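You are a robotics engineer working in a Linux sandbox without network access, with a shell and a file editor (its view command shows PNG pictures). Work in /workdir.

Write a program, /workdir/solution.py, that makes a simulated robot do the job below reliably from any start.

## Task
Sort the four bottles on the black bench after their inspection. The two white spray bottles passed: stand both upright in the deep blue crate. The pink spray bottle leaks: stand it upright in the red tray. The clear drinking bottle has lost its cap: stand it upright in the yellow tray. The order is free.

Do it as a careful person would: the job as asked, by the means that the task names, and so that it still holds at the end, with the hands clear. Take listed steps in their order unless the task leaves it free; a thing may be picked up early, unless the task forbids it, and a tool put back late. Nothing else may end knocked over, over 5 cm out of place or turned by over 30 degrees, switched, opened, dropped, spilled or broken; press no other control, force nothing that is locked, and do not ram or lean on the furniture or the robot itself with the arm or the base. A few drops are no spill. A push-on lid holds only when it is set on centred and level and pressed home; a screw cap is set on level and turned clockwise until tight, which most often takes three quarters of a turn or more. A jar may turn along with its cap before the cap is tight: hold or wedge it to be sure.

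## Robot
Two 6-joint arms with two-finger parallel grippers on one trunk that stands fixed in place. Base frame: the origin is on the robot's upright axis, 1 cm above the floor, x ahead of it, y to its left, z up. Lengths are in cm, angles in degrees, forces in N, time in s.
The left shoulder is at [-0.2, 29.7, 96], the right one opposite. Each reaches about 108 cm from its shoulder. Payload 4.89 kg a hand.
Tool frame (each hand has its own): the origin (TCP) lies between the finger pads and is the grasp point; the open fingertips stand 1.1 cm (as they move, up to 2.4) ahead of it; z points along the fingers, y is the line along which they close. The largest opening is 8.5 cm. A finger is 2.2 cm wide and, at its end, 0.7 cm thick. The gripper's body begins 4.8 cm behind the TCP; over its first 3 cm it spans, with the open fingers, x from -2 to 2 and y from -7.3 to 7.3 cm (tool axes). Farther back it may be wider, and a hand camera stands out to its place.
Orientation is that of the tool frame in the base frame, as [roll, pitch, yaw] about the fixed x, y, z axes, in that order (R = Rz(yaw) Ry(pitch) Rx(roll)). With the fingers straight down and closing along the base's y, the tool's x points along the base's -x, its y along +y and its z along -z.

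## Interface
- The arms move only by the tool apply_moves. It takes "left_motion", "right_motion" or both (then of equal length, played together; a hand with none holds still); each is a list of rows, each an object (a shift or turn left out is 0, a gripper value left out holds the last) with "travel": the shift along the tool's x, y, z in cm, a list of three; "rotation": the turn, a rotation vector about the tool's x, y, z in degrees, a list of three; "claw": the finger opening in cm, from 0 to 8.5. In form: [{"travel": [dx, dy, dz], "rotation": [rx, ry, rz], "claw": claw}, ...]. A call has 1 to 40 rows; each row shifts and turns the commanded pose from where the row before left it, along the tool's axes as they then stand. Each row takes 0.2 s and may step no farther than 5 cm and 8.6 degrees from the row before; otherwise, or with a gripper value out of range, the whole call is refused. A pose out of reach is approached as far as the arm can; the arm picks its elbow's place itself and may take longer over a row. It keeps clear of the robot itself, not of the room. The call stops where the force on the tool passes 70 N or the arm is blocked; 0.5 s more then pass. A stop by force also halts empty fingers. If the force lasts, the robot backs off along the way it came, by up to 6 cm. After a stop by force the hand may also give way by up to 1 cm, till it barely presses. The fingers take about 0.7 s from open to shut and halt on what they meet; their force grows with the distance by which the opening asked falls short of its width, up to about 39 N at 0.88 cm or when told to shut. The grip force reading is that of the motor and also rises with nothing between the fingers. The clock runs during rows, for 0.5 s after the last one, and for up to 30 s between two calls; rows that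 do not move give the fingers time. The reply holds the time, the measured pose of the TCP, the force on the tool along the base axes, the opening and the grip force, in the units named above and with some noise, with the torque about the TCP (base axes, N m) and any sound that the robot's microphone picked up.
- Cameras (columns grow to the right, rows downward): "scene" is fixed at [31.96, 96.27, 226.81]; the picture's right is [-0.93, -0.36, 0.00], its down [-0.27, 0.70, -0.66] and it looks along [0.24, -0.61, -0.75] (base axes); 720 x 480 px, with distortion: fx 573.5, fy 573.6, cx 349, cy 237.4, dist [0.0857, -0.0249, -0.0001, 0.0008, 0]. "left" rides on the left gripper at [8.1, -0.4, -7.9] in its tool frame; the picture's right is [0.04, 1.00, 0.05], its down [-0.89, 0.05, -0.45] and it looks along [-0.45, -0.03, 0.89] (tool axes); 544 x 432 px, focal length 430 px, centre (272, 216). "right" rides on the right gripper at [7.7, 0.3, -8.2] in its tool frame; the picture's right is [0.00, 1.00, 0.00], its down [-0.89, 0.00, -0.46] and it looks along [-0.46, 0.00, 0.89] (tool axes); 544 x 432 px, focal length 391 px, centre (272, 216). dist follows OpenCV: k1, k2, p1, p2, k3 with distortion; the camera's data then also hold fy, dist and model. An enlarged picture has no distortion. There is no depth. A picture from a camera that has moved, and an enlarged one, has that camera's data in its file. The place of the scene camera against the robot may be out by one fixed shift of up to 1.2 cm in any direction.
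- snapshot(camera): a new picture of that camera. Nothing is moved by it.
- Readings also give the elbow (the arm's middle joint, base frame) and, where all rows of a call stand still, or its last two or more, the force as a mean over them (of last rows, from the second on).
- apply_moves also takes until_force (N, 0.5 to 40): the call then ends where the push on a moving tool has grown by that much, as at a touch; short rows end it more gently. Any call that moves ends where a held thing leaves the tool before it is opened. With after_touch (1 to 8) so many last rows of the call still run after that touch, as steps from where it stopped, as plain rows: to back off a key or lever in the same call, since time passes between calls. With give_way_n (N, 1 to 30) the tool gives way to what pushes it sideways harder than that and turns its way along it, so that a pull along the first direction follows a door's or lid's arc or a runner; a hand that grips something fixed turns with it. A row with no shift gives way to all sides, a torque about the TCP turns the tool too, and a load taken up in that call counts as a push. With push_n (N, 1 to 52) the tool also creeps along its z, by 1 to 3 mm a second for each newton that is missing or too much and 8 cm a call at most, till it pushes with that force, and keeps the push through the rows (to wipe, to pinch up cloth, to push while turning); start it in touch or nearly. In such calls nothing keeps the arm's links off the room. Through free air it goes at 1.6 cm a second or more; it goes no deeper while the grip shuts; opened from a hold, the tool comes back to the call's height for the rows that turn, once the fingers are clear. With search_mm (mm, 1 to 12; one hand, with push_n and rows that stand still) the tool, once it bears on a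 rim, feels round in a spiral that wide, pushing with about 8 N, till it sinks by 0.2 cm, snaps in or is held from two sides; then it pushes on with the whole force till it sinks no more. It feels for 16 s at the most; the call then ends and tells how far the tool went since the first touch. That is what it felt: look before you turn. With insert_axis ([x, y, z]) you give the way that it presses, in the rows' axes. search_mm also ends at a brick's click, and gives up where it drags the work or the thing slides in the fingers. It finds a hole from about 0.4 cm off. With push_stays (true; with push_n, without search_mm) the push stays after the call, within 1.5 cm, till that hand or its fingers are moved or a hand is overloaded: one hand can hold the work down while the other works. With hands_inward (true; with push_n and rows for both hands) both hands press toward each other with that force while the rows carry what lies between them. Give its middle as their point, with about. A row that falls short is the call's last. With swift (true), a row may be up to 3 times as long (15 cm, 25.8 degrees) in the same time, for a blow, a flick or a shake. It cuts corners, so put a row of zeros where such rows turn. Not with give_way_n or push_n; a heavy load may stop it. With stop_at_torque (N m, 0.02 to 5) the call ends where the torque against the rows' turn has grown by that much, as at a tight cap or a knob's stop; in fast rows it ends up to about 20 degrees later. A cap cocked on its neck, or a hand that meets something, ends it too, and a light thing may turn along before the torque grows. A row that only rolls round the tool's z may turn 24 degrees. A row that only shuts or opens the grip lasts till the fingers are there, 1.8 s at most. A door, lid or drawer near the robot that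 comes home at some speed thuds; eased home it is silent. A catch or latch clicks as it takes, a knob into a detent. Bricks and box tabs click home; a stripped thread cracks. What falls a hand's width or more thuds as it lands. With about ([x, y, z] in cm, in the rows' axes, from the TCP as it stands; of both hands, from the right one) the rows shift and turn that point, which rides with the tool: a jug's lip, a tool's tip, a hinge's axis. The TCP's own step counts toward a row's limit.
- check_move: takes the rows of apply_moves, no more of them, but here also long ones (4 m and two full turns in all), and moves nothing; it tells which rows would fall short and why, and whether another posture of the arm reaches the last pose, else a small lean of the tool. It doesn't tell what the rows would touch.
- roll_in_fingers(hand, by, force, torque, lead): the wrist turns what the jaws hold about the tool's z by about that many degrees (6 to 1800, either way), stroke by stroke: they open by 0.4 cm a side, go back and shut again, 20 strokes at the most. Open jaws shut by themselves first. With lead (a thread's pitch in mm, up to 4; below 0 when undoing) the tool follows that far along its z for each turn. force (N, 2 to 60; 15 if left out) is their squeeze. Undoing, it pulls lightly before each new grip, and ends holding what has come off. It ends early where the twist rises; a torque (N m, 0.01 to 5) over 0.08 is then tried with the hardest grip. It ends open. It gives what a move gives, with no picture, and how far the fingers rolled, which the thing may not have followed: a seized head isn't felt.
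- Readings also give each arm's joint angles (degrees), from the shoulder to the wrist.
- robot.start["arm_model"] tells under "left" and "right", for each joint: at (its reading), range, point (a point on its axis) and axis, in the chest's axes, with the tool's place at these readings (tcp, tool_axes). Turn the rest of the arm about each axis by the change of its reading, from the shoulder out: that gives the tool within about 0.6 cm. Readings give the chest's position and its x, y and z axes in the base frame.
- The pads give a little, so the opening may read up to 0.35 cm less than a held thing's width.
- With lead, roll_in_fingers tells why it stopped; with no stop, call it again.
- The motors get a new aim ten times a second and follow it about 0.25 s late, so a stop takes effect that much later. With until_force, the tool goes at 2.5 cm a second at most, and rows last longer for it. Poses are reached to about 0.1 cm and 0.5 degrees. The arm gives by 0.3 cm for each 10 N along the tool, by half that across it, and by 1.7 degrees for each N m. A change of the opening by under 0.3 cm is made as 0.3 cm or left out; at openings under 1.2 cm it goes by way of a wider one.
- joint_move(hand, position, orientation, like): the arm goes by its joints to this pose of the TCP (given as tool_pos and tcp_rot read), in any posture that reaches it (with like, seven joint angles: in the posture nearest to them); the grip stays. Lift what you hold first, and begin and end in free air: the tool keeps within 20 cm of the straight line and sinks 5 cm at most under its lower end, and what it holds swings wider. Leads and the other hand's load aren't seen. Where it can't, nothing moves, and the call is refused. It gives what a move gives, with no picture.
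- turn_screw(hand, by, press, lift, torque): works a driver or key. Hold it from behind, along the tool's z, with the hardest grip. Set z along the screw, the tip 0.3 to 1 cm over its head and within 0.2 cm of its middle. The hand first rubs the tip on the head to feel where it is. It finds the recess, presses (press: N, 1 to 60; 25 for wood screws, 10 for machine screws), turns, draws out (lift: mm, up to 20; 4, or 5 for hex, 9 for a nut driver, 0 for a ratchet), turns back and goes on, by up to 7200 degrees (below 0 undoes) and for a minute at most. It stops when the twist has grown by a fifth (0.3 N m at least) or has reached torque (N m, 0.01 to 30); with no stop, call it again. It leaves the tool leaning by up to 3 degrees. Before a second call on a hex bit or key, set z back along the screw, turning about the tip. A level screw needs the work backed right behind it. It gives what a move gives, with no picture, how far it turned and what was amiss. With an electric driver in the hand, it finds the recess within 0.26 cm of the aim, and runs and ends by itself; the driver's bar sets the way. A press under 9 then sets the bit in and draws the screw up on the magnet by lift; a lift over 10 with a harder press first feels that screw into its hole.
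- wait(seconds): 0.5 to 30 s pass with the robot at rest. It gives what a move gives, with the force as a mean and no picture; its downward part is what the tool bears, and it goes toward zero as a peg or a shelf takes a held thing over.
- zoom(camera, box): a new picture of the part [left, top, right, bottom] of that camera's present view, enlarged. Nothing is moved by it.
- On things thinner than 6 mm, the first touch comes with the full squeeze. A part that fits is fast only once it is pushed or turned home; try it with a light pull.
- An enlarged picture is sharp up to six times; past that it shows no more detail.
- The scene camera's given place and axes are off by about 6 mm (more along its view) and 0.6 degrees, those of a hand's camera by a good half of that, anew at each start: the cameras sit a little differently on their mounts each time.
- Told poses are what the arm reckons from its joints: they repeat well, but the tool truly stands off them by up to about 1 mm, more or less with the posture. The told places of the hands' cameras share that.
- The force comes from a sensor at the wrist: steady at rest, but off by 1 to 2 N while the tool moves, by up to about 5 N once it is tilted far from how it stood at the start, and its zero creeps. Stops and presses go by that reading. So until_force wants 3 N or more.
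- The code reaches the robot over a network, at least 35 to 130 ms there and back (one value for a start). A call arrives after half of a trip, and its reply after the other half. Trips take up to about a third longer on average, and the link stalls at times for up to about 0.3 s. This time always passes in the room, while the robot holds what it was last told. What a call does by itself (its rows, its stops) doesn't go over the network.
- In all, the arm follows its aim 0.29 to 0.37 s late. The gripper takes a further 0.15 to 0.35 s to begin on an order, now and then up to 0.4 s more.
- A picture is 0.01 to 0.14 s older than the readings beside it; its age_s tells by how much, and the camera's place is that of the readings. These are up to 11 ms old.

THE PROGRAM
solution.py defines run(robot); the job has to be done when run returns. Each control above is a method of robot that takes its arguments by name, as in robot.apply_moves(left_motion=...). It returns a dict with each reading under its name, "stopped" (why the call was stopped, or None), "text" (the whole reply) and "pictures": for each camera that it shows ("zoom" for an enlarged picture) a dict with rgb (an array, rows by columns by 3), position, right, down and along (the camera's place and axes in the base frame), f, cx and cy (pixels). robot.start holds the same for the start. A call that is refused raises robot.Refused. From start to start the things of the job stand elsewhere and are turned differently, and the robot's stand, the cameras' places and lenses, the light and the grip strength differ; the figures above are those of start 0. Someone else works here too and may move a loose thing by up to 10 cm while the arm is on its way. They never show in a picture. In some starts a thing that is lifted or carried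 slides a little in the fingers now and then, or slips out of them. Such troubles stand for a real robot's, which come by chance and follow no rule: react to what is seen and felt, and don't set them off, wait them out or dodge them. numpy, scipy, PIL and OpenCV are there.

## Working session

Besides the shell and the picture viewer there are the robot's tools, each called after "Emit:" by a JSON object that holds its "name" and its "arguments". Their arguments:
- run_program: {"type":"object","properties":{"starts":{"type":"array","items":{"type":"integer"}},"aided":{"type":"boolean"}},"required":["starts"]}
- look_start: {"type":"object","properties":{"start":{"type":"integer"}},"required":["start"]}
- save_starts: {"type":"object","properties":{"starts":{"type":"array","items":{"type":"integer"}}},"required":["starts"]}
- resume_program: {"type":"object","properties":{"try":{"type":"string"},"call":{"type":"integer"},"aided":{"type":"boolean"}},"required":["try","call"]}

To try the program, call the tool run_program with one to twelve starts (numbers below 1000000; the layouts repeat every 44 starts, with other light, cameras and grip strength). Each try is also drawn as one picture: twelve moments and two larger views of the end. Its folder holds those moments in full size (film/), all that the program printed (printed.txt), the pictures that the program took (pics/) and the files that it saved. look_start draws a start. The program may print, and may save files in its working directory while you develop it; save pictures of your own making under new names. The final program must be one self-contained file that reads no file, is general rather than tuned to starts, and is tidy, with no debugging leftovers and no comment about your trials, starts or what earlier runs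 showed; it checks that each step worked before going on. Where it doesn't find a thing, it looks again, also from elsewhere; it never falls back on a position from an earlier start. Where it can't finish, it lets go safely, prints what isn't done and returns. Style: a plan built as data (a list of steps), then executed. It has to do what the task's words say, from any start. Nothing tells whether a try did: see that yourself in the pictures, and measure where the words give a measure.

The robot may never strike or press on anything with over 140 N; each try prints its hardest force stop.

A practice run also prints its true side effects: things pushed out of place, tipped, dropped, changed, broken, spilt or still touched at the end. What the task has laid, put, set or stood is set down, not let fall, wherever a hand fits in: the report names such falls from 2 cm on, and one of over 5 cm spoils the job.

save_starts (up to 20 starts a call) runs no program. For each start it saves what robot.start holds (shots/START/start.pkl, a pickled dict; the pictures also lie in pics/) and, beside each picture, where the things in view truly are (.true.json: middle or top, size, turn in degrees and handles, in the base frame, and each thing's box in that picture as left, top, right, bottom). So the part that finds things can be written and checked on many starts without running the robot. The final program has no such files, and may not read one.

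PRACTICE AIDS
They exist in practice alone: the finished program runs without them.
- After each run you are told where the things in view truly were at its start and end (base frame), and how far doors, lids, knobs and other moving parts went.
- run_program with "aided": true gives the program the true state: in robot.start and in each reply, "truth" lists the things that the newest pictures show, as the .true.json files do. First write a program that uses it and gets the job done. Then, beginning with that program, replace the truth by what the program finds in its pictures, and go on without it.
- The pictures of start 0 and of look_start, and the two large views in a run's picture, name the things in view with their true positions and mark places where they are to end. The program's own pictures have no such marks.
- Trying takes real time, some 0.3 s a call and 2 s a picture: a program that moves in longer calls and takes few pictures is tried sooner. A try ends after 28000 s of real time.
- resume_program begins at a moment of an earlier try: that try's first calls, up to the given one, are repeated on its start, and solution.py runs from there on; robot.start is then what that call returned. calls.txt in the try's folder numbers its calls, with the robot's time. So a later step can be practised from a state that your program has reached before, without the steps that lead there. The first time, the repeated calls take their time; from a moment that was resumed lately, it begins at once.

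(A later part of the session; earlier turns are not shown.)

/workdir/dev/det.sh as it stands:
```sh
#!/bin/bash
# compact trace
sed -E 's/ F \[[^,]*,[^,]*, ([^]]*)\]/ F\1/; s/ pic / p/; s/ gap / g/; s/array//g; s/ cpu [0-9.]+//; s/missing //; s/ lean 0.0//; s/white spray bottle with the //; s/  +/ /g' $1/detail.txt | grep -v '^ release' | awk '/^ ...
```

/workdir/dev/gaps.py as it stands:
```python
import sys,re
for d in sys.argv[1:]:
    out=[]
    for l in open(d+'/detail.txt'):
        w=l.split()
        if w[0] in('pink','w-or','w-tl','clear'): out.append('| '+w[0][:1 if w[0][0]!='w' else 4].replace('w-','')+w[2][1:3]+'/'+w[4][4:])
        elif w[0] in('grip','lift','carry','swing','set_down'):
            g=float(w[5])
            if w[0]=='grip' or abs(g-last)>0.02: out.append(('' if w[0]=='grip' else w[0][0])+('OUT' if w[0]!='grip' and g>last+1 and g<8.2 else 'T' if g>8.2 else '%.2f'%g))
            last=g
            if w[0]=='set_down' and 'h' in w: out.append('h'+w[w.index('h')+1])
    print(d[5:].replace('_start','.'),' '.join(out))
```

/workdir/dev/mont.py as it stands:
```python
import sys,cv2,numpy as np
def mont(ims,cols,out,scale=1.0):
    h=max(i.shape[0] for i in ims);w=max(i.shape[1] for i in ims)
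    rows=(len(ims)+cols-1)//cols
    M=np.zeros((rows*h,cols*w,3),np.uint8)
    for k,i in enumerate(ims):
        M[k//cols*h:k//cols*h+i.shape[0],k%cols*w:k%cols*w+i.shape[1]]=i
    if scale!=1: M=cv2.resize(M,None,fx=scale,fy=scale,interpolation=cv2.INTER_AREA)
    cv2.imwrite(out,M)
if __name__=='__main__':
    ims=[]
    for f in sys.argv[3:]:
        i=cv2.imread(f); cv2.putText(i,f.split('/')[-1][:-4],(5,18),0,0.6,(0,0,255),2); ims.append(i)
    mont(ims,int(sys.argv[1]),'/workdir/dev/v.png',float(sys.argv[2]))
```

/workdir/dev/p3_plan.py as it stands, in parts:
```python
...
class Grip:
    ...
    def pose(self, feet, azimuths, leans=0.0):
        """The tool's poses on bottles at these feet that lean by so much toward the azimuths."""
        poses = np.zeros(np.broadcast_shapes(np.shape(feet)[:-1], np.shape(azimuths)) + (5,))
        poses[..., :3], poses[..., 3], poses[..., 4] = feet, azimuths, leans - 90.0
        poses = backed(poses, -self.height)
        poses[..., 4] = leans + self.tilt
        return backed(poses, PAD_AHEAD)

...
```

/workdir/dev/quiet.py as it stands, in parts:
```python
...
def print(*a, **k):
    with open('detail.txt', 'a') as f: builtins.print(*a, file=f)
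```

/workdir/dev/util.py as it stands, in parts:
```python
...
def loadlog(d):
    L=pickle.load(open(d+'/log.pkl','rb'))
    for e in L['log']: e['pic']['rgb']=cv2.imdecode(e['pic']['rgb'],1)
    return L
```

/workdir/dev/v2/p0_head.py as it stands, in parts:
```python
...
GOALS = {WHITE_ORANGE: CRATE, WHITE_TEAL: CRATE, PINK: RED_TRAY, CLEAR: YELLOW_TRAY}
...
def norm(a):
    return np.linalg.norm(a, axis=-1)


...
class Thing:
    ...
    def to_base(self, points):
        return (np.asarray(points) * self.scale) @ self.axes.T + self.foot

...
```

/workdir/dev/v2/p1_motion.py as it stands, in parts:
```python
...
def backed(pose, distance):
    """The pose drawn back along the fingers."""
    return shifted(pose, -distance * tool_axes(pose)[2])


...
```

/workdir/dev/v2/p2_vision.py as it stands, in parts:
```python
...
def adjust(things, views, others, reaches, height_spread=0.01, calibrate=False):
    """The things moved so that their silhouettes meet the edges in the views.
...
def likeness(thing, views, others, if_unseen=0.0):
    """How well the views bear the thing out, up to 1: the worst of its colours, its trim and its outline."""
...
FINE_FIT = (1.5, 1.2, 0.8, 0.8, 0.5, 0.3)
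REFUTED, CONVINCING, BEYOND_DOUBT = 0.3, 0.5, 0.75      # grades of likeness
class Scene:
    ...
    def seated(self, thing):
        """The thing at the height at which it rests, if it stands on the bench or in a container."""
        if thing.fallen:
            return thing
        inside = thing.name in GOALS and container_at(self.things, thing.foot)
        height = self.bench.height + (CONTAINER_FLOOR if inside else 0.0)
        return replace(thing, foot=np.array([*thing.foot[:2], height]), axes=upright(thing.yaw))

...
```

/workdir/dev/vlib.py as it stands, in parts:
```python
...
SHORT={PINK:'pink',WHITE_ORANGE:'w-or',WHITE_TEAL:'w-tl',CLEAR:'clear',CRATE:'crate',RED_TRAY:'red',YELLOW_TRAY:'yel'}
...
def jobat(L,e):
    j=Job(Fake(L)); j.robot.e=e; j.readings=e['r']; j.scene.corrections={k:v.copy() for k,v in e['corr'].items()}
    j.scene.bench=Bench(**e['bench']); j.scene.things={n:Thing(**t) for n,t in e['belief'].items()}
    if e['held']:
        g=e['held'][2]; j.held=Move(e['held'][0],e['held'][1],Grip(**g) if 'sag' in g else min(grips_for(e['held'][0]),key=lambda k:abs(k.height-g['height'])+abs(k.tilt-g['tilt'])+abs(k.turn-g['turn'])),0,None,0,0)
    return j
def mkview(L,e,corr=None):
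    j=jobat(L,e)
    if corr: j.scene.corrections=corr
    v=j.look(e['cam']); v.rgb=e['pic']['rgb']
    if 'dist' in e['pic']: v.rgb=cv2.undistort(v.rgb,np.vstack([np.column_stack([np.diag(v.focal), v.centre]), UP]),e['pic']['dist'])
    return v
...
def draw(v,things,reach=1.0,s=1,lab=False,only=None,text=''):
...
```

Emit:
{"name": "run_program", "arguments": {"starts": [22,68,65,89,90,91,92,93,94,95,96,97]}}

```text
start 22: the program ran to its end; ended at 352 s after 157 calls; force stops 0; side effects: none; picture: runs/022_start22/film.png
truly, at the start (base frame, cm): spray bottle middle [45.8, 1.2, 111.9], turned -173.0 degrees; parts tray middle [93.2, -20.6, 101.1], turned -13.0 degrees; spray bottle middle [72.2, -3.4, 111.9], turned 124.0 degrees; grey tote middle [81.6, 43.7, 106.8], turned 176.0 degrees; spray bottle middle [49.8, -11.2, 111.9], turned -123.0 degrees; water bottle middle [97.6, 2.4, 109.0], turned 16.0 degrees; parts tray middle [51.4, 15.5, 101.1], turned 3.0 degrees; third spray bottle trigger middle [51.8, -8.1, 120.9], turned to -0.0 degrees (shut 0.0, open 20.0); spray bottle trigger middle [49.4, 1.6, 120.9], turned to -0.0 degrees (shut 0.0, open 20.0); second spray bottle trigger middle [74.3, -6.5, 120.9], turned to -0.0 degrees (shut 0.0, open 20.0)
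truly, at the end (base frame, cm): spray bottle middle [93.2, -20.6, 112.3], turned 152.0 degrees; parts tray middle [93.2, -20.6, 101.1], turned -13.0 degrees; spray bottle middle [81.2, 43.7, 112.3], turned 60.0 degrees; grey tote middle [81.6, 43.7, 106.8], turned 176.0 degrees; spray bottle middle [92.5, 43.4, 112.3], turned -125.0 degrees; water bottle middle [53.3, 15.7, 109.4], turned 2.0 degrees; parts tray middle [51.4, 15.5, 101.1], turned 3.0 degrees
truly, parts that move: third spray bottle trigger turns from 0 (shut) to 20 (open) degrees: -0 at the start, -0 to -0 on the way, -0 at the end; spray bottle trigger turns from 0 (shut) to 20 (open) degrees: -0 at the start, -0 to -0 on the way, -0 at the end; second spray bottle trigger turns from 0 (shut) to 20 (open) degrees: -0 at the start, -0 to -0 on the way, -0 at the end
All four bottles stand where they belong.

start 68: the program ran to its end; ended at 364 s after 157 calls; force stops 0; side effects: none; picture: runs/022_start68/film.png
truly, at the start (base frame, cm): spray bottle middle [69.0, -29.4, 111.7], turned 171.0 degrees; parts tray middle [93.7, -43.8, 101.0], turned -80.0 degrees; spray bottle middle [69.0, -41.3, 111.7], turned -130.0 degrees; grey tote middle [81.2, 10.4, 107.8], turned -2.0 degrees; spray bottle middle [59.6, -60.0, 111.7], turned 6.0 degrees; water bottle middle [99.1, -19.6, 108.9], turned 134.0 degrees; parts tray middle [49.2, -9.7, 101.0], turned -87.0 degrees; third spray bottle trigger middle [56.0, -60.4, 120.7], turned to -0.0 degrees (shut 0.0, open 20.0); spray bottle trigger middle [72.7, -29.9, 120.7], turned to -0.0 degrees (shut 0.0, open 20.0)
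truly, at the end (base frame, cm): spray bottle middle [93.5, -44.1, 112.1], turned 91.0 degrees; parts tray middle [93.7, -43.8, 101.0], turned -80.0 degrees; spray bottle middle [79.0, 5.2, 112.1], turned -115.0 degrees; grey tote middle [81.2, 10.4, 107.8], turned -2.0 degrees; spray bottle middle [85.8, 16.4, 112.1], turned -103.0 degrees; water bottle middle [49.2, -11.6, 109.3], turned 149.0 degrees; parts tray middle [49.2, -9.7, 101.0], turned -87.0 degrees
truly, parts that move: third spray bottle trigger turns from 0 (shut) to 20 (open) degrees: -0 at the start, -0 to -0 on the way, -0 at the end; spray bottle trigger turns from 0 (shut) to 20 (open) degrees: -0 at the start, -0 to -0 on the way, -0 at the end; second spray bottle trigger turns from 0 (shut) to 20 (open) degrees: -0 at the start, -0 to -0 on the way, -0 at the end
All four bottles stand where they belong.

start 65: the program ran to its end; ended at 360 s after 162 calls; force stops 0; side effects: none; picture: runs/022_start65/film.png
truly, at the start (base frame, cm): spray bottle middle [60.3, -16.2, 111.0], turned -166.0 degrees; parts tray middle [54.9, 2.0, 100.2], turned -6.0 degrees; spray bottle middle [62.2, -45.6, 111.0], turned 101.0 degrees; grey tote middle [53.1, 37.1, 106.2], turned 83.0 degrees; spray bottle middle [73.1, 1.3, 111.0], turned 13.0 degrees; water bottle middle [75.0, -25.1, 108.1], turned -25.0 degrees; parts tray middle [85.1, -61.3, 100.2], turned -52.0 degrees; spray bottle trigger middle [63.9, -15.4, 120.0], turned to -0.0 degrees (shut 0.0, open 20.0); second spray bottle trigger middle [62.9, -49.2, 120.0], turned to -0.0 degrees (shut 0.0, open 20.0); tool holder middle [48.9, -52.9, 105.1], turned -67.0 degrees; third spray bottle trigger middle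 [69.6, 0.5, 120.0], turned to -0.0 degrees (shut 0.0, open 20.0); tool holder middle [49.5, -62.6, 105.3], turned -139.0 degrees
truly, at the end (base frame, cm): spray bottle middle [55.1, 1.2, 111.4], turned 172.0 degrees; parts tray middle [54.9, 2.0, 100.2], turned -6.0 degrees; spray bottle middle [58.7, 42.9, 111.4], turned 62.0 degrees; grey tote middle [53.1, 37.1, 106.2], turned 83.0 degrees; spray bottle middle [51.6, 32.4, 111.4], turned 15.0 degrees; water bottle middle [84.0, -59.9, 108.5], turned -51.0 degrees; parts tray middle [85.1, -61.3, 100.2], turned -52.0 degrees; second spray bottle trigger middle [57.0, 39.7, 120.4], turned to -0.0 degrees (shut 0.0, open 20.0); third spray bottle trigger middle [48.0, 31.5, 120.4], turned to -0.0 degrees (shut 0.0, open 20.0)
truly, parts that move: spray bottle trigger turns from 0 (shut) to 20 (open) degrees: -0 at the start, -0 to -0 on the way, -0 at the end; second spray bottle trigger turns from 0 (shut) to 20 (open) degrees: -0 at the start, -0 to -0 on the way, -0 at the end; third spray bottle trigger turns from 0 (shut) to 20 (open) degrees: -0 at the start, -0 to -0 on the way, -0 at the end
Setback in step 'approach': the blue crate did not stay in place
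All four bottles stand where they belong.

start 89: the program ran to its end; ended at 358 s after 162 calls; force stops 0; side effects: none; picture: runs/022_start89/film.png
truly, at the start (base frame, cm): spray bottle middle [64.5, -7.2, 112.2], turned 49.0 degrees; parts tray middle [48.2, 24.4, 101.5], turned -87.0 degrees; spray bottle middle [43.8, -18.0, 112.2], turned -157.0 degrees; grey tote middle [82.4, 43.7, 108.1], turned 174.0 degrees; spray bottle middle [73.7, -30.2, 112.2], turned -58.0 degrees; water bottle middle [97.4, 5.8, 109.4], turned 168.0 degrees; parts tray middle [89.8, -26.4, 101.5], turned 82.0 degrees; second spray bottle trigger middle [47.2, -16.6, 121.2], turned to -0.0 degrees (shut 0.0, open 20.0); spray bottle trigger middle [62.1, -10.0, 121.2], turned to -0.0 degrees (shut 0.0, open 20.0); third spray bottle trigger middle [71.8, -27.1, 121.2], turned to -0.0 degrees (shut 0.0, open 20.0)
truly, at the end (base frame, cm): spray bottle middle [47.0, 23.4, 112.6], turned 106.0 degrees; parts tray middle [48.2, 24.4, 101.5], turned -87.0 degrees; spray bottle middle [86.5, 38.5, 112.6], turned -140.0 degrees; grey tote middle [82.4, 43.7, 108.1], turned 174.0 degrees; spray bottle middle [80.0, 46.7, 112.6], turned -65.0 degrees; water bottle middle [89.4, -28.3, 109.8], turned 106.0 degrees; parts tray middle [89.8, -26.4, 101.5], turned 82.0 degrees; tool holder middle [44.6, -58.1, 106.8], turned -114.0 degrees
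truly, parts that move: second spray bottle trigger turns from 0 (shut) to 20 (open) degrees: -0 at the start, -0 to -0 on the way, -0 at the end; spray bottle trigger turns from 0 (shut) to 20 (open) degrees: -0 at the start, -0 to -0 on the way, -0 at the end; third spray bottle trigger turns from 0 (shut) to 20 (open) degrees: -0 at the start, -0 to -0 on the way, -0 at the end
Setback in step 'lift': the clear drinking bottle slipped out of the fingers
All four bottles stand where they belong.

start 90: the program ran to its end; ended at 343 s after 156 calls; force stops 0; side effects: none; picture: runs/022_start90/film.png
truly, at the start (base frame, cm): spray bottle middle [73.1, -29.4, 111.9], turned -104.0 degrees; parts tray middle [76.4, -48.4, 101.1], turned 166.0 degrees; spray bottle middle [62.4, -30.6, 111.9], turned 99.0 degrees; grey tote middle [85.8, 22.0, 106.9], turned 4.0 degrees; spray bottle middle [91.9, -7.8, 111.9], turned 32.0 degrees; water bottle middle [102.9, -21.8, 109.0], turned -146.0 degrees; parts tray middle [50.8, -2.0, 101.1], turned -51.0 degrees; second spray bottle trigger middle [63.0, -34.2, 120.9], turned to -0.0 degrees (shut 0.0, open 20.0)
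truly, at the end (base frame, cm): spray bottle middle [74.0, -48.0, 112.3], turned -62.0 degrees; parts tray middle [76.4, -48.4, 101.1], turned 166.0 degrees; spray bottle middle [79.7, 15.1, 112.3], turned 30.0 degrees; grey tote middle [85.8, 22.0, 106.9], turned 4.0 degrees; spray bottle middle [85.4, 27.5, 112.3], turned 104.0 degrees; water bottle middle [49.7, -0.7, 109.4], turned -86.0 degrees; parts tray middle [50.8, -2.0, 101.1], turned -51.0 degrees
truly, parts that move: second spray bottle trigger turns from 0 (shut) to 20 (open) degrees: -0 at the start, -0 to -0 on the way, -0 at the end; spray bottle trigger turns from 0 (shut) to 20 (open) degrees: -0 at the start, -0 to -0 on the way, -0 at the end; third spray bottle trigger turns from 0 (shut) to 20 (open) degrees: -0 at the start, -0 to -0 on the way, -0 at the end
All four bottles stand where they belong.

start 91: the program ran to its end; ended at 641 s after 274 calls; force stops 0; side effects: none; picture: runs/022_start91/film.png
truly, at the start (base frame, cm): spray bottle middle [74.8, -8.5, 111.6], turned 9.0 degrees; parts tray middle [63.8, 12.6, 100.8], turned 154.0 degrees; spray bottle middle [44.0, -11.1, 111.6], turned -78.0 degrees; grey tote middle [88.4, 34.2, 106.6], turned 169.0 degrees; spray bottle middle [47.1, -22.7, 111.6], turned -41.0 degrees; water bottle middle [92.2, -2.4, 108.7], turned 144.0 degrees; parts tray middle [81.5, -42.0, 100.8], turned 69.0 degrees; third spray bottle trigger middle [44.3, -20.3, 120.6], turned to -0.0 degrees (shut 0.0, open 20.0); second spray bottle trigger middle [43.2, -7.5, 120.6], turned to -0.0 degrees (shut 0.0, open 20.0); spray bottle trigger middle [71.2, -9.1, 120.6], turned to -0.0 degrees (shut 0.0, open 20.0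)
truly, at the end (base frame, cm): spray bottle middle [62.9, 10.6, 112.0], turned -31.0 degrees; parts tray middle [63.8, 12.6, 100.8], turned 154.0 degrees; spray bottle middle [93.9, 26.5, 111.9], turned -117.0 degrees; grey tote middle [88.4, 34.2, 106.6], turned 169.0 degrees; spray bottle middle [81.5, 35.3, 111.9], turned 0.0 degrees; water bottle middle [81.2, -42.1, 109.1], turned 109.0 degrees; parts tray middle [81.5, -42.0, 100.8], turned 69.0 degrees; tool holder middle [49.5, -53.5, 105.9], turned -116.0 degrees
truly, parts that move: third spray bottle trigger turns from 0 (shut) to 20 (open) degrees: -0 at the start, -0 to -0 on the way, -0 at the end; second spray bottle trigger turns from 0 (shut) to 20 (open) degrees: -0 at the start, -0 to -0 on the way, -0 at the end; spray bottle trigger turns from 0 (shut) to 20 (open) degrees: -0 at the start, -0 to -0 on the way, -0 at the end
Setback in step 'approach': the white spray bottle with the teal collar is not where it should be
Setback in step 'approach': the white spray bottle with the teal collar is not where it should be
Setback in step 'approach': the white spray bottle with the teal collar is not where it should be
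Setback in step 'approach': the white spray bottle with the teal collar is not where it should be
Setback in step 'approach': the white spray bottle with the teal collar is not where it should be
Setback in step 'approach': the white spray bottle with the teal collar is not where it should be
Setback in step 'approach': the white spray bottle with the teal collar is not where it should be
Setback in step 'approach': the white spray bottle with the teal collar is not where it should be
Setback in step 'approach': the white spray bottle with the teal collar is not where it should be
All four bottles stand where they belong.

start 92: the program ran to its end; ended at 344 s after 157 calls; force stops 0; side effects: none; picture: runs/022_start92/film.png
truly, at the start (base frame, cm): spray bottle middle [82.2, -42.1, 111.0], turned -132.0 degrees; parts tray middle [94.1, -18.7, 100.3], turned 30.0 degrees; spray bottle middle [73.5, -1.7, 111.0], turned 15.0 degrees; grey tote middle [79.8, 37.1, 106.2], turned -3.0 degrees; spray bottle middle [51.5, -11.5, 111.0], turned 107.0 degrees; water bottle middle [94.4, 3.4, 108.2], turned -128.0 degrees; parts tray middle [68.1, 10.6, 100.3], turned 16.0 degrees; third spray bottle trigger middle [52.6, -15.0, 120.1], turned to -0.0 degrees (shut 0.0, open 20.0); second spray bottle trigger middle [69.9, -2.7, 120.1], turned to -0.0 degrees (shut 0.0, open 20.0)
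truly, at the end (base frame, cm): spray bottle middle [94.2, -18.6, 111.4], turned -119.0 degrees; parts tray middle [94.1, -18.7, 100.3], turned 30.0 degrees; spray bottle middle [85.6, 30.2, 111.4], turned 30.0 degrees; grey tote middle [79.8, 37.1, 106.2], turned -3.0 degrees; spray bottle middle [72.4, 31.4, 111.4], turned 15.0 degrees; water bottle middle [65.9, 10.0, 108.6], turned -113.0 degrees; parts tray middle [68.1, 10.6, 100.3], turned 16.0 degrees
truly, parts that move: third spray bottle trigger turns from 0 (shut) to 20 (open) degrees: -0 at the start, -0 to -0 on the way, -0 at the end; second spray bottle trigger turns from 0 (shut) to 20 (open) degrees: -0 at the start, -0 to -0 on the way, -0 at the end; spray bottle trigger turns from 0 (shut) to 20 (open) degrees: -0 at the start, -0 to -0 on the way, -0 at the end
All four bottles stand where they belong.

start 93: the program ran to its end; ended at 281 s after 123 calls; force stops 0; side effects: none; picture: runs/022_start93/film.png
truly, at the start (base frame, cm): spray bottle middle [76.3, -3.4, 111.2], turned -122.0 degrees; parts tray middle [89.7, -33.8, 100.5], turned 82.0 degrees; spray bottle middle [64.3, -12.6, 111.2], turned 94.0 degrees; grey tote middle [75.0, 38.2, 107.2], turned 11.0 degrees; spray bottle middle [53.5, -19.1, 111.2], turned 57.0 degrees; water bottle middle [95.1, 6.7, 108.4], turned 105.0 degrees; parts tray middle [61.3, 9.9, 100.5], turned -4.0 degrees; third spray bottle trigger middle [51.5, -22.2, 120.2], turned to -0.0 degrees (shut 0.0, open 20.0); second spray bottle trigger middle [64.6, -16.2, 120.2], turned to -0.0 degrees (shut 0.0, open 20.0)
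truly, at the end (base frame, cm): spray bottle middle [89.4, -33.7, 111.6], turned -93.0 degrees; parts tray middle [89.7, -33.8, 100.5], turned 82.0 degrees; spray bottle middle [75.8, 32.3, 111.6], turned 59.0 degrees; grey tote middle [75.0, 38.2, 107.2], turned 11.0 degrees; spray bottle middle [83.5, 45.0, 111.6], turned 147.0 degrees; water bottle middle [59.4, 10.0, 108.8], turned 120.0 degrees; parts tray middle [61.3, 9.9, 100.5], turned -4.0 degrees
truly, parts that move: third spray bottle trigger turns from 0 (shut) to 20 (open) degrees: -0 at the start, -0 to -0 on the way, -0 at the end; second spray bottle trigger turns from 0 (shut) to 20 (open) degrees: -0 at the start, -0 to -0 on the way, -0 at the end; spray bottle trigger turns from 0 (shut) to 20 (open) degrees: -0 at the start, -0 to -0 on the way, -0 at the end
All four bottles stand where they belong.

start 94: the program ran to its end; ended at 355 s after 158 calls; force stops 0; side effects: none; picture: runs/022_start94/film.png
truly, at the start (base frame, cm): spray bottle middle [44.4, -14.7, 110.8], turned 30.0 degrees; parts tray middle [91.8, -10.5, 100.1], turned -148.0 degrees; spray bottle middle [61.7, -36.4, 110.8], turned 83.0 degrees; grey tote middle [75.9, 37.8, 106.8], turned -4.0 degrees; spray bottle middle [73.4, -3.1, 110.8], turned 52.0 degrees; water bottle middle [94.6, 9.3, 108.0], turned 119.0 degrees; parts tray middle [57.3, 14.7, 100.1], turned -3.0 degrees; spray bottle trigger middle [41.3, -16.5, 119.8], turned to -0.0 degrees (shut 0.0, open 20.0); third spray bottle trigger middle [71.2, -6.0, 119.8], turned to -0.0 degrees (shut 0.0, open 20.0); second spray bottle trigger middle [61.3, -40.0, 119.8], turned to -0.0 degrees (shut 0.0, open 20.0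)
truly, at the end (base frame, cm): spray bottle middle [89.8, -11.8, 111.2], turned 77.0 degrees; parts tray middle [91.8, -10.5, 100.1], turned -148.0 degrees; spray bottle middle [69.4, 42.7, 111.2], turned 151.0 degrees; grey tote middle [75.9, 37.8, 106.8], turned -4.0 degrees; spray bottle middle [82.1, 37.0, 111.2], turned 60.0 degrees; water bottle middle [55.1, 14.5, 108.4], turned 87.0 degrees; parts tray middle [57.3, 14.7, 100.1], turned -3.0 degrees; tool holder middle [42.7, -52.7, 105.4], turned -138.0 degrees
truly, parts that move: spray bottle trigger turns from 0 (shut) to 20 (open) degrees: -0 at the start, -0 to -0 on the way, -0 at the end; third spray bottle trigger turns from 0 (shut) to 20 (open) degrees: -0 at the start, -0 to -0 on the way, -0 at the end; second spray bottle trigger turns from 0 (shut) to 20 (open) degrees: -0 at the start, -0 to -0 on the way, -0 at the end
Setback in step 'lift': the clear drinking bottle slipped out of the fingers
All four bottles stand where they belong.

start 95: the program ran to its end; ended at 297 s after 137 calls; force stops 0; side effects: none; picture: runs/022_start95/film.png
truly, at the start (base frame, cm): spray bottle middle [79.2, 44.4, 111.9], turned 140.0 degrees; parts tray middle [105.0, 51.8, 101.2], turned -151.0 degrees; spray bottle middle [83.4, 9.4, 111.9], turned -93.0 degrees; grey tote middle [47.6, 68.1, 107.3], turned 56.0 degrees; spray bottle middle [67.6, 25.2, 111.9], turned 20.0 degrees; water bottle middle [86.6, 70.2, 109.1], turned -101.0 degrees; parts tray middle [61.1, 40.3, 101.2], turned -142.0 degrees; third spray bottle trigger middle [64.2, 24.0, 120.9], turned to -0.0 degrees (shut 0.0, open 20.0)
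truly, at the end (base frame, cm): spray bottle middle [103.0, 50.3, 112.3], turned 104.0 degrees; parts tray middle [105.0, 51.8, 101.2], turned -151.0 degrees; spray bottle middle [47.3, 55.6, 112.3], turned -167.0 degrees; grey tote middle [47.6, 68.1, 107.3], turned 56.0 degrees; spray bottle middle [56.5, 69.7, 112.3], turned 98.0 degrees; water bottle middle [62.6, 41.5, 109.5], turned -79.0 degrees; parts tray middle [61.1, 40.3, 101.2], turned -142.0 degrees; second spray bottle trigger middle [50.9, 56.4, 121.3], turned to -0.0 degrees (shut 0.0, open 20.0); third spray bottle trigger middle [57.0, 66.1, 121.3], turned to -0.0 degrees (shut 0.0, open 20.0)
truly, parts that move: third spray bottle trigger turns from 0 (shut) to 20 (open) degrees: -0 at the start, -0 to -0 on the way, -0 at the end; spray bottle trigger turns from 0 (shut) to 20 (open) degrees: -0 at the start, -0 to -0 on the way, -0 at the end; second spray bottle trigger turns from 0 (shut) to 20 (open) degrees: -0 at the start, -0 to -0 on the way, -0 at the end
All four bottles stand where they belong.

start 96: the program ran to its end; ended at 316 s after 142 calls; force stops 0; side effects: none; picture: runs/022_start96/film.png
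truly, at the start (base frame, cm): spray bottle middle [63.9, -46.9, 112.1], turned 151.0 degrees; parts tray middle [89.8, -50.7, 101.3], turned -46.0 degrees; spray bottle middle [49.4, -37.5, 112.1], turned 128.0 degrees; grey tote middle [74.0, 33.1, 107.3], turned 10.0 degrees; spray bottle middle [73.3, -0.8, 112.1], turned -18.0 degrees; water bottle middle [64.8, -15.1, 109.2], turned 130.0 degrees; parts tray middle [55.8, 1.1, 101.3], turned -8.0 degrees; second spray bottle trigger middle [51.7, -40.4, 121.1], turned to -0.0 degrees (shut 0.0, open 20.0); third spray bottle trigger middle [69.8, 0.3, 121.1], turned to -0.0 degrees (shut 0.0, open 20.0)
truly, at the end (base frame, cm): spray bottle middle [89.4, -50.6, 112.5], turned -61.0 degrees; parts tray middle [89.8, -50.7, 101.3], turned -46.0 degrees; spray bottle middle [68.3, 25.6, 112.5], turned 31.0 degrees; grey tote middle [74.0, 33.1, 107.3], turned 10.0 degrees; spray bottle middle [81.3, 27.4, 112.5], turned 34.0 degrees; water bottle middle [54.0, 1.6, 109.6], turned 131.0 degrees; parts tray middle [55.8, 1.1, 101.3], turned -8.0 degrees
truly, parts that move: second spray bottle trigger turns from 0 (shut) to 20 (open) degrees: -0 at the start, -0 to -0 on the way, -0 at the end; third spray bottle trigger turns from 0 (shut) to 20 (open) degrees: -0 at the start, -0 to -0 on the way, -0 at the end; spray bottle trigger turns from 0 (shut) to 20 (open) degrees: -0 at the start, -0 to -0 on the way, -0 at the end
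All four bottles stand where they belong.

start 97: the program ran to its end; ended at 275 s after 122 calls; force stops 0; side effects: none; picture: runs/022_start97/film.png
truly, at the start (base frame, cm): spray bottle middle [47.0, -26.7, 111.7], turned 137.0 degrees; parts tray middle [64.5, 5.6, 101.0], turned 104.0 degrees; spray bottle middle [80.3, 8.3, 111.7], turned 125.0 degrees; grey tote middle [76.9, 35.7, 107.4], turned -4.0 degrees; spray bottle middle [53.3, -19.4, 111.7], turned -161.0 degrees; water bottle middle [97.1, -2.3, 108.9], turned -113.0 degrees; parts tray middle [72.3, -40.3, 101.0], turned 90.0 degrees; spray bottle trigger middle [49.7, -29.2, 120.7], turned to -0.0 degrees (shut 0.0, open 20.0); third spray bottle trigger middle [56.7, -18.2, 120.7], turned to -0.0 degrees (shut 0.0, open 20.0)
truly, at the end (base frame, cm): spray bottle middle [63.9, 6.0, 112.1], turned -86.0 degrees; parts tray middle [64.5, 5.6, 101.0], turned 104.0 degrees; spray bottle middle [86.6, 35.0, 112.1], turned 90.0 degrees; grey tote middle [76.9, 35.7, 107.4], turned -4.0 degrees; spray bottle middle [74.3, 30.2, 112.1], turned -148.0 degrees; water bottle middle [72.2, -40.3, 109.3], turned -95.0 degrees; parts tray middle [72.3, -40.3, 101.0], turned 90.0 degrees
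truly, parts that move: spray bottle trigger turns from 0 (shut) to 20 (open) degrees: -0 at the start, -0 to -0 on the way, -0 at the end; third spray bottle trigger turns from 0 (shut) to 20 (open) degrees: -0 at the start, -0 to -0 on the way, -0 at the end; second spray bottle trigger turns from 0 (shut) to 20 (open) degrees: -0 at the start, -0 to -0 on the way, -0 at the end
All four bottles stand where they belong.
```

```bash
cd /workdir; dev/det.sh runs/022_start91 | grep -v '^plan' | cut -c1-200 | head -30; python3 dev/gaps.py runs/022_start* | cut -c1-200; cat dev/alarms.py; grep -n "def loadlog" -A12 dev/util.py; grep -n "def mont" -A8 dev/util.py
```

```text
survey () 65.5 [] []
w-or right h19.1 turn90 tilt23 az 11>0 [50. -5. 98.] cost 4.4|approach 103 p25|grip g3.04 F-2.0 h -0.0 |lift g3.04 F-11.0 h 7.4 |carry g3.04 F-10.0 h 7.5 |set_down g3.04 F-6.4 h -0.0 |confirm 122 p28
w-or left h19.1 turn90 tilt30 az 0>-30 [94. 26. 99.] cost 8.4|approach 138 p31|grip g3.08 F-1.4 h 0.0 |lift g3.08 F-8.9 h 7.5 |carry g3.08 F-9.6 h 24.1 |set_down g3.08 F-7.5 h 0.5 |confirm 169 p34
w-tl left h19.1 turn90 tilt30 az -130>-45 [88. 34. 99.] cost 4.8|approach 174 p36
search ('teal collar',) 196.3 [] [('w-tl', ([ 47.3, -22.9, 98.1]), 0, -54)]
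w-tl left h19.1 turn90 tilt30 az -131>-45 [88. 34. 99.] cost 5.3|approach 213 p42
search ('teal collar',) 233.8 [] [('w-tl', ([ 47.3, -22.9, 98.1]), 0, -173)]
w-tl left h19.1 turn90 tilt37 az -130>-45 [88. 34. 99.] cost 7.6|approach 250 p48
search ('teal collar',) 270.5 [] [('w-tl', ([ 47.3, -22.9, 98.2]), 0, -145)]
w-tl left h19.1 turn90 tilt23 az -130>-45 [88. 34. 99.] cost 7.8|approach 287 p54
search ('teal collar',) 308.7 [] [('w-tl', ([ 47.3, -22.9, 98.1]), 0, -50)]
w-tl left h19.1 turn90 tilt37 az -131>-45 [88. 34. 99.] cost 8.1|approach 325 p60
search ('teal collar',) 345.7 [] [('w-tl', ([ 47.3, -22.9, 98.1]), 0, -160)]
w-tl left h19.1 turn90 tilt23 az -130>-45 [88. 34. 99.] cost 8.3|approach 362 p66
search ('teal collar',) 383.2 [] [('w-tl', ([ 47.3, -22.9, 98.2]), 0, -41)]
w-tl left h19.1 turn90 tilt30 az -130>-45 [88. 34. 99.] cost 8.8|approach 400 p72
search ('teal collar',) 420.6 [] [('w-tl', ([ 47.3, -22.9, 98.2]), 0, -43)]
w-tl left h19.1 turn90 tilt37 az -131>-45 [88. 34. 99.] cost 11.6|approach 437 p78
search ('teal collar',) 457.7 [] [('w-tl', ([ 47.3, -22.9, 98.1]), 0, -34)]
w-tl left h19.1 turn90 tilt23 az -130>-45 [88. 34. 99.] cost 11.8|approach 474 p84
search ('teal collar',) 495.1 [] [('w-tl', ([ 47.3, -22.9, 98.1]), 0, -157)]
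w-tl left h25.0 turn0 tilt42 az -40>0 [82. 35. 99.] cost 14.7|approach 513 p91|grip g2.4 F-1.1 h 0.1 |lift g2.4 F-10.1 h 6.0 |carry g2.4 F-8.8 h 23.1 |set_down g2.4 F-7.4 h 2.3 |confirm 546 p94
pink right h19.1 turn90 tilt23 az 98>60 [64. 13. 99.] cost 3.9|approach 558 p97|grip g3.08 F0.5 h -0.2 |lift g3.28 F-8.1 h 7.3 |carry g3.24 F-9.9 h 12.9 |set_down g3.24 F-5.2 h 2.6 |confirm 584 p100
clear right h19.8 turn0 tilt45 az 30>0 [ 81. -42. 99.] cost 14.7|approach 591 p103|grip g2.72 F0.3 h 0.1 |lift g2.56 F-8.0 h 4.4 |carry g2.52 F-7.6 h 10.0 |set_down g2.52 F-4.9 h 2.6 |confirm 613 p106
022.22 | p19/30 3.10 l3.02 h0.5 | p19/23 3.24 l3.13 c3.02 h0.8 | tl19/30 3.10 l3.02 h0.6 | or19/30 3.10 h0.1 | or19/30 3.10 h0.5 | c19/36 2.77 l2.74 h0.7
022.65 | c19/55 2.96 l2.72 h0.9 | tl19/30 3.08 c3.04 h1.0 | or19/37 3.12 l3.29 h2.2 | or19/30 3.08 c3.04 h0.6 | p19/23 | p19/23 3.04 c3.00 h0.7
022.68 | tl19/37 3.19 s3.15 h0.1 | tl19/37 3.13 c3.09 h0.6 | or25/78 2.39 l2.35 s2.39 h3.3 | or19/30 3.09 l3.32 c3.28 h2.5 | p19/23 3.09 h0.3 | c19/45 2.73 h0.5
022.89 | or19/30 3.16 c3.04 h0.5 | tl19/37 3.13 c3.08 h0.4 | tl19/30 3.13 c3.04 h0.9 | p19/23 3.08 l2.99 h0.8 | c19/20 2.64 lOUT | c19/20 2.60 h0.6
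022.90 | or19/16 3.00 h0.1 | or19/30 3.12 h0.3 | p19/23 3.12 h0.4 | tl25/42 2.40 h-0.0 | tl19/30 3.25 h0.4 | c19/28 2.60 h0.6
022.91 | or19/23 3.04 h-0.0 | or19/30 3.08 h0.5 | tl19/30 | tl19/30 | tl19/37 | tl19/23 | tl19/37 | tl19/23 | tl19/30 | tl19/37 | tl19/23 | tl25/42 2.40 h2.3 | p19/23 3.08 l3.28 c3.24 h2.6 | c19/45 2.
022.92 | or19/30 3.16 l3.12 h0.4 | tl19/16 3.08 h0.0 | tl19/30 3.08 h0.5 | c19/36 2.72 h0.7 | p19/37 3.28 l3.12 h0.2 | p19/16 3.08 h0.3
022.93 | tl19/30 3.08 h0.5 | or19/30 3.08 h0.4 | p19/37 3.12 h0.5 | c19/28 2.64 h0.7
022.94 | tl19/37 3.12 h0.6 | p19/16 3.07 h0.4 | or25/78 2.40 h0.1 | or19/37 3.17 s3.12 h0.7 | c19/45 2.72 lOUT | c19/36 2.69 h0.7
022.95 | tl19/30 3.07 h0.5 | c19/55 3.17 l2.69 h1.1 | p19/37 3.36 l3.17 h0.3 | p19/30 3.20 l3.07 h0.6 | or19/23 3.07 h0.5
022.96 | tl19/30 3.08 h0.2 | c19/55 2.87 l2.75 h0.6 | or19/30 3.08 h-0.1 | or19/30 3.08 h0.1 | p19/37 3.20 h0.5
022.97 | or19/37 3.32 l3.13 c3.08 h1.1 | tl19/23 3.08 l3.24 h3.0 | p19/23 3.08 h0.4 | c19/36 2.89 l2.73 h0.9
exec(open('/workdir/dev/vlib.py').read())
ims=[]; n=0
for d in sys.argv[1:]:
    L=loadlog(d); G=L['log']
    for i,e in enumerate(G):
        if e['tag'] not in('approach','carry'): continue
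        if e['cam']=='scene': V=[mkview(L,k) for k in G[i-1:i+1] if k['tag']==e['tag']]
        elif G[i-1]['cam']=='scene' and G[i-1]['tag']==e['tag']=='approach': V=[mkview(L,e)]
        else: continue
        S=jobat(L,e).scene
        tgt=e['held'][0] if e['held'] else min([k for k in GOALS if k in S.things],key=lambda k:norm(S.things[k].to_base([0,0,19])-backed(jobat(L,e).pose(V[0].camera),-8)[:3]))
        for name in list(S.things):
            if name==tgt: continue
            n+=1
            if S.has_moved(name,V):
                t=S.things[name]; a=likeness(t,V,S.things,1.0); la=likeness.last
                _,r=S.best_fit([replace(t,foot=np.zeros(3))],S.ballot_at(t,V,13),2); b=likeness(r,V,S.things,0.5)
                print(d[5:],i,e['tag'],len(V),SHORT[name],'%.2f'%a,la,'rival %.2f'%b,likeness.last,r.foot-t.foot)
                ims.append(draw(V[0],S.things,only=name,text='%s %d %s'%(d[5:],i,SHORT[name])))
print(n)
if ims: mont(ims[:9],3,'dev/v.png',0.7)
31:def loadlog(d):
32-    L=pickle.load(open(d+'/log.pkl','rb'))
33-    for e in L['log']: e['pic']['rgb']=cv2.imdecode(e['pic']['rgb'],1)
34-    return L
```

```bash
cd /workdir; cat > dev/t_meas.py <<'E'
exec(open('/workdir/dev/vlib.py').read())
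ims=[]; sc=[]
for d in sys.argv[1:]:
    L=loadlog(d); G=L['log']; k=0
    for i,e in enumerate(G):
        if e['tag'] not in('approach','confirm'): continue
        if e['cam']=='scene': E=G[i-1:i+1]
        elif G[i-1]['cam']=='scene' and G[i-1]['tag']==e['tag']=='approach': E=G[i-2:i+1]
        else: continue
        V=[mkview(L,x) for x in E]; S=jobat(L,e).scene
        name=min([k for k in GOALS if k in S.things],key=lambda k:norm(S.things[k].to_base([0,0,19])-backed(jobat(L,e).pose(V[0].camera),-8)[:3]))
        fit=adjust([S.seated(S.things[name])],V,S.things,FINE_FIT,0.2)[0]; a=likeness(fit,V,S.things,REFUTED); sc.append(a)
        if a<0.62 and k<3:
            k+=1; print(d[5:],i,e['tag'],len(V),SHORT[name],'%.2f'%a,likeness.last,fit.foot-S.things[name].foot)
            T={**S.things,name:fit}; ims+=[draw(V[0],T,only=name,text='%s %d'%(d[5:],i)),draw(V[0],T,only=name,lab=True)]
print(len(sc),np.percentile(sc,[0,1,5,25,50]))
if ims: mont(ims[:12],4,'dev/v.png',0.6)
E
python3 dev/t_meas.py runs/022_start91
```

```text
022_start91 35 approach 2 w-tl -0.14 [(-1.27, 45), (1.0, 8), (0.46, 96)] [-0.49 -0.43  0.06]
022_start91 41 approach 2 w-tl -0.16 [(-1.31, 45), (1.14, 7), (0.48, 95)] [-0.17 -0.09  0.03]
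022_start91 47 approach 2 w-tl -0.09 [(-1.18, 53), (1.38, 8), (0.56, 119)] [-0.17 -0.06  0.03]
24 [-0.18 -0.18 -0.17 -0.1   0.71]
```

View /workdir/dev/v.png

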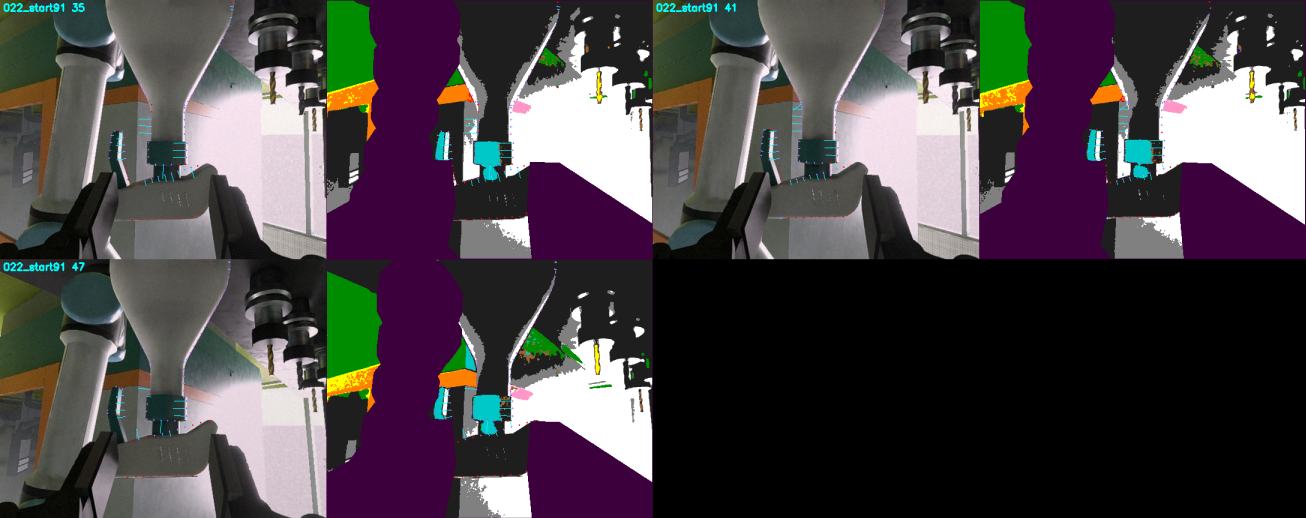

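```bash
cd /workdir; python3 dev/t_meas.py $(ls -d runs/022_start* | grep -v 91); cp dev/v.png dev/v1.png; python3 dev/alarms.py runs/022_start65
```

```text
022_start90 54 approach 3 clear 0.57 [(0.14, 86), (1.0, 2), (0.82, 185)] [-0.06  0.03  0.08]
022_start95 23 approach 2 w-tl 0.55 [(0.76, 40), (1.39, 9), (0.55, 108)] [ 0.02 -0.19  0.09]
022_start95 24 approach 3 w-tl 0.57 [(0.63, 71), (1.42, 13), (0.57, 159)] [-0.02  0.02 -0.02]
022_start96 33 confirm 2 clear 0.60 [(0.21, 48), (1.0, 2), (0.7, 78)] [ 0.09  0.17 -0.03]
022_start97 36 approach 3 pink 0.60 [(0.53, 117), (1.03, 18), (0.6, 253)] [-0.03 -0.02  0.05]
177 [0.55 0.57 0.64 0.73 0.76]
022_start65 48 approach 1 crate 0.63 [(0.55, 67), (1.0, 2), (0.63, 68)] rival 0.85 [(0.84, 55), (1.0, 2), (0.85, 67)] [-2.82  5.66  0.01]
102
```

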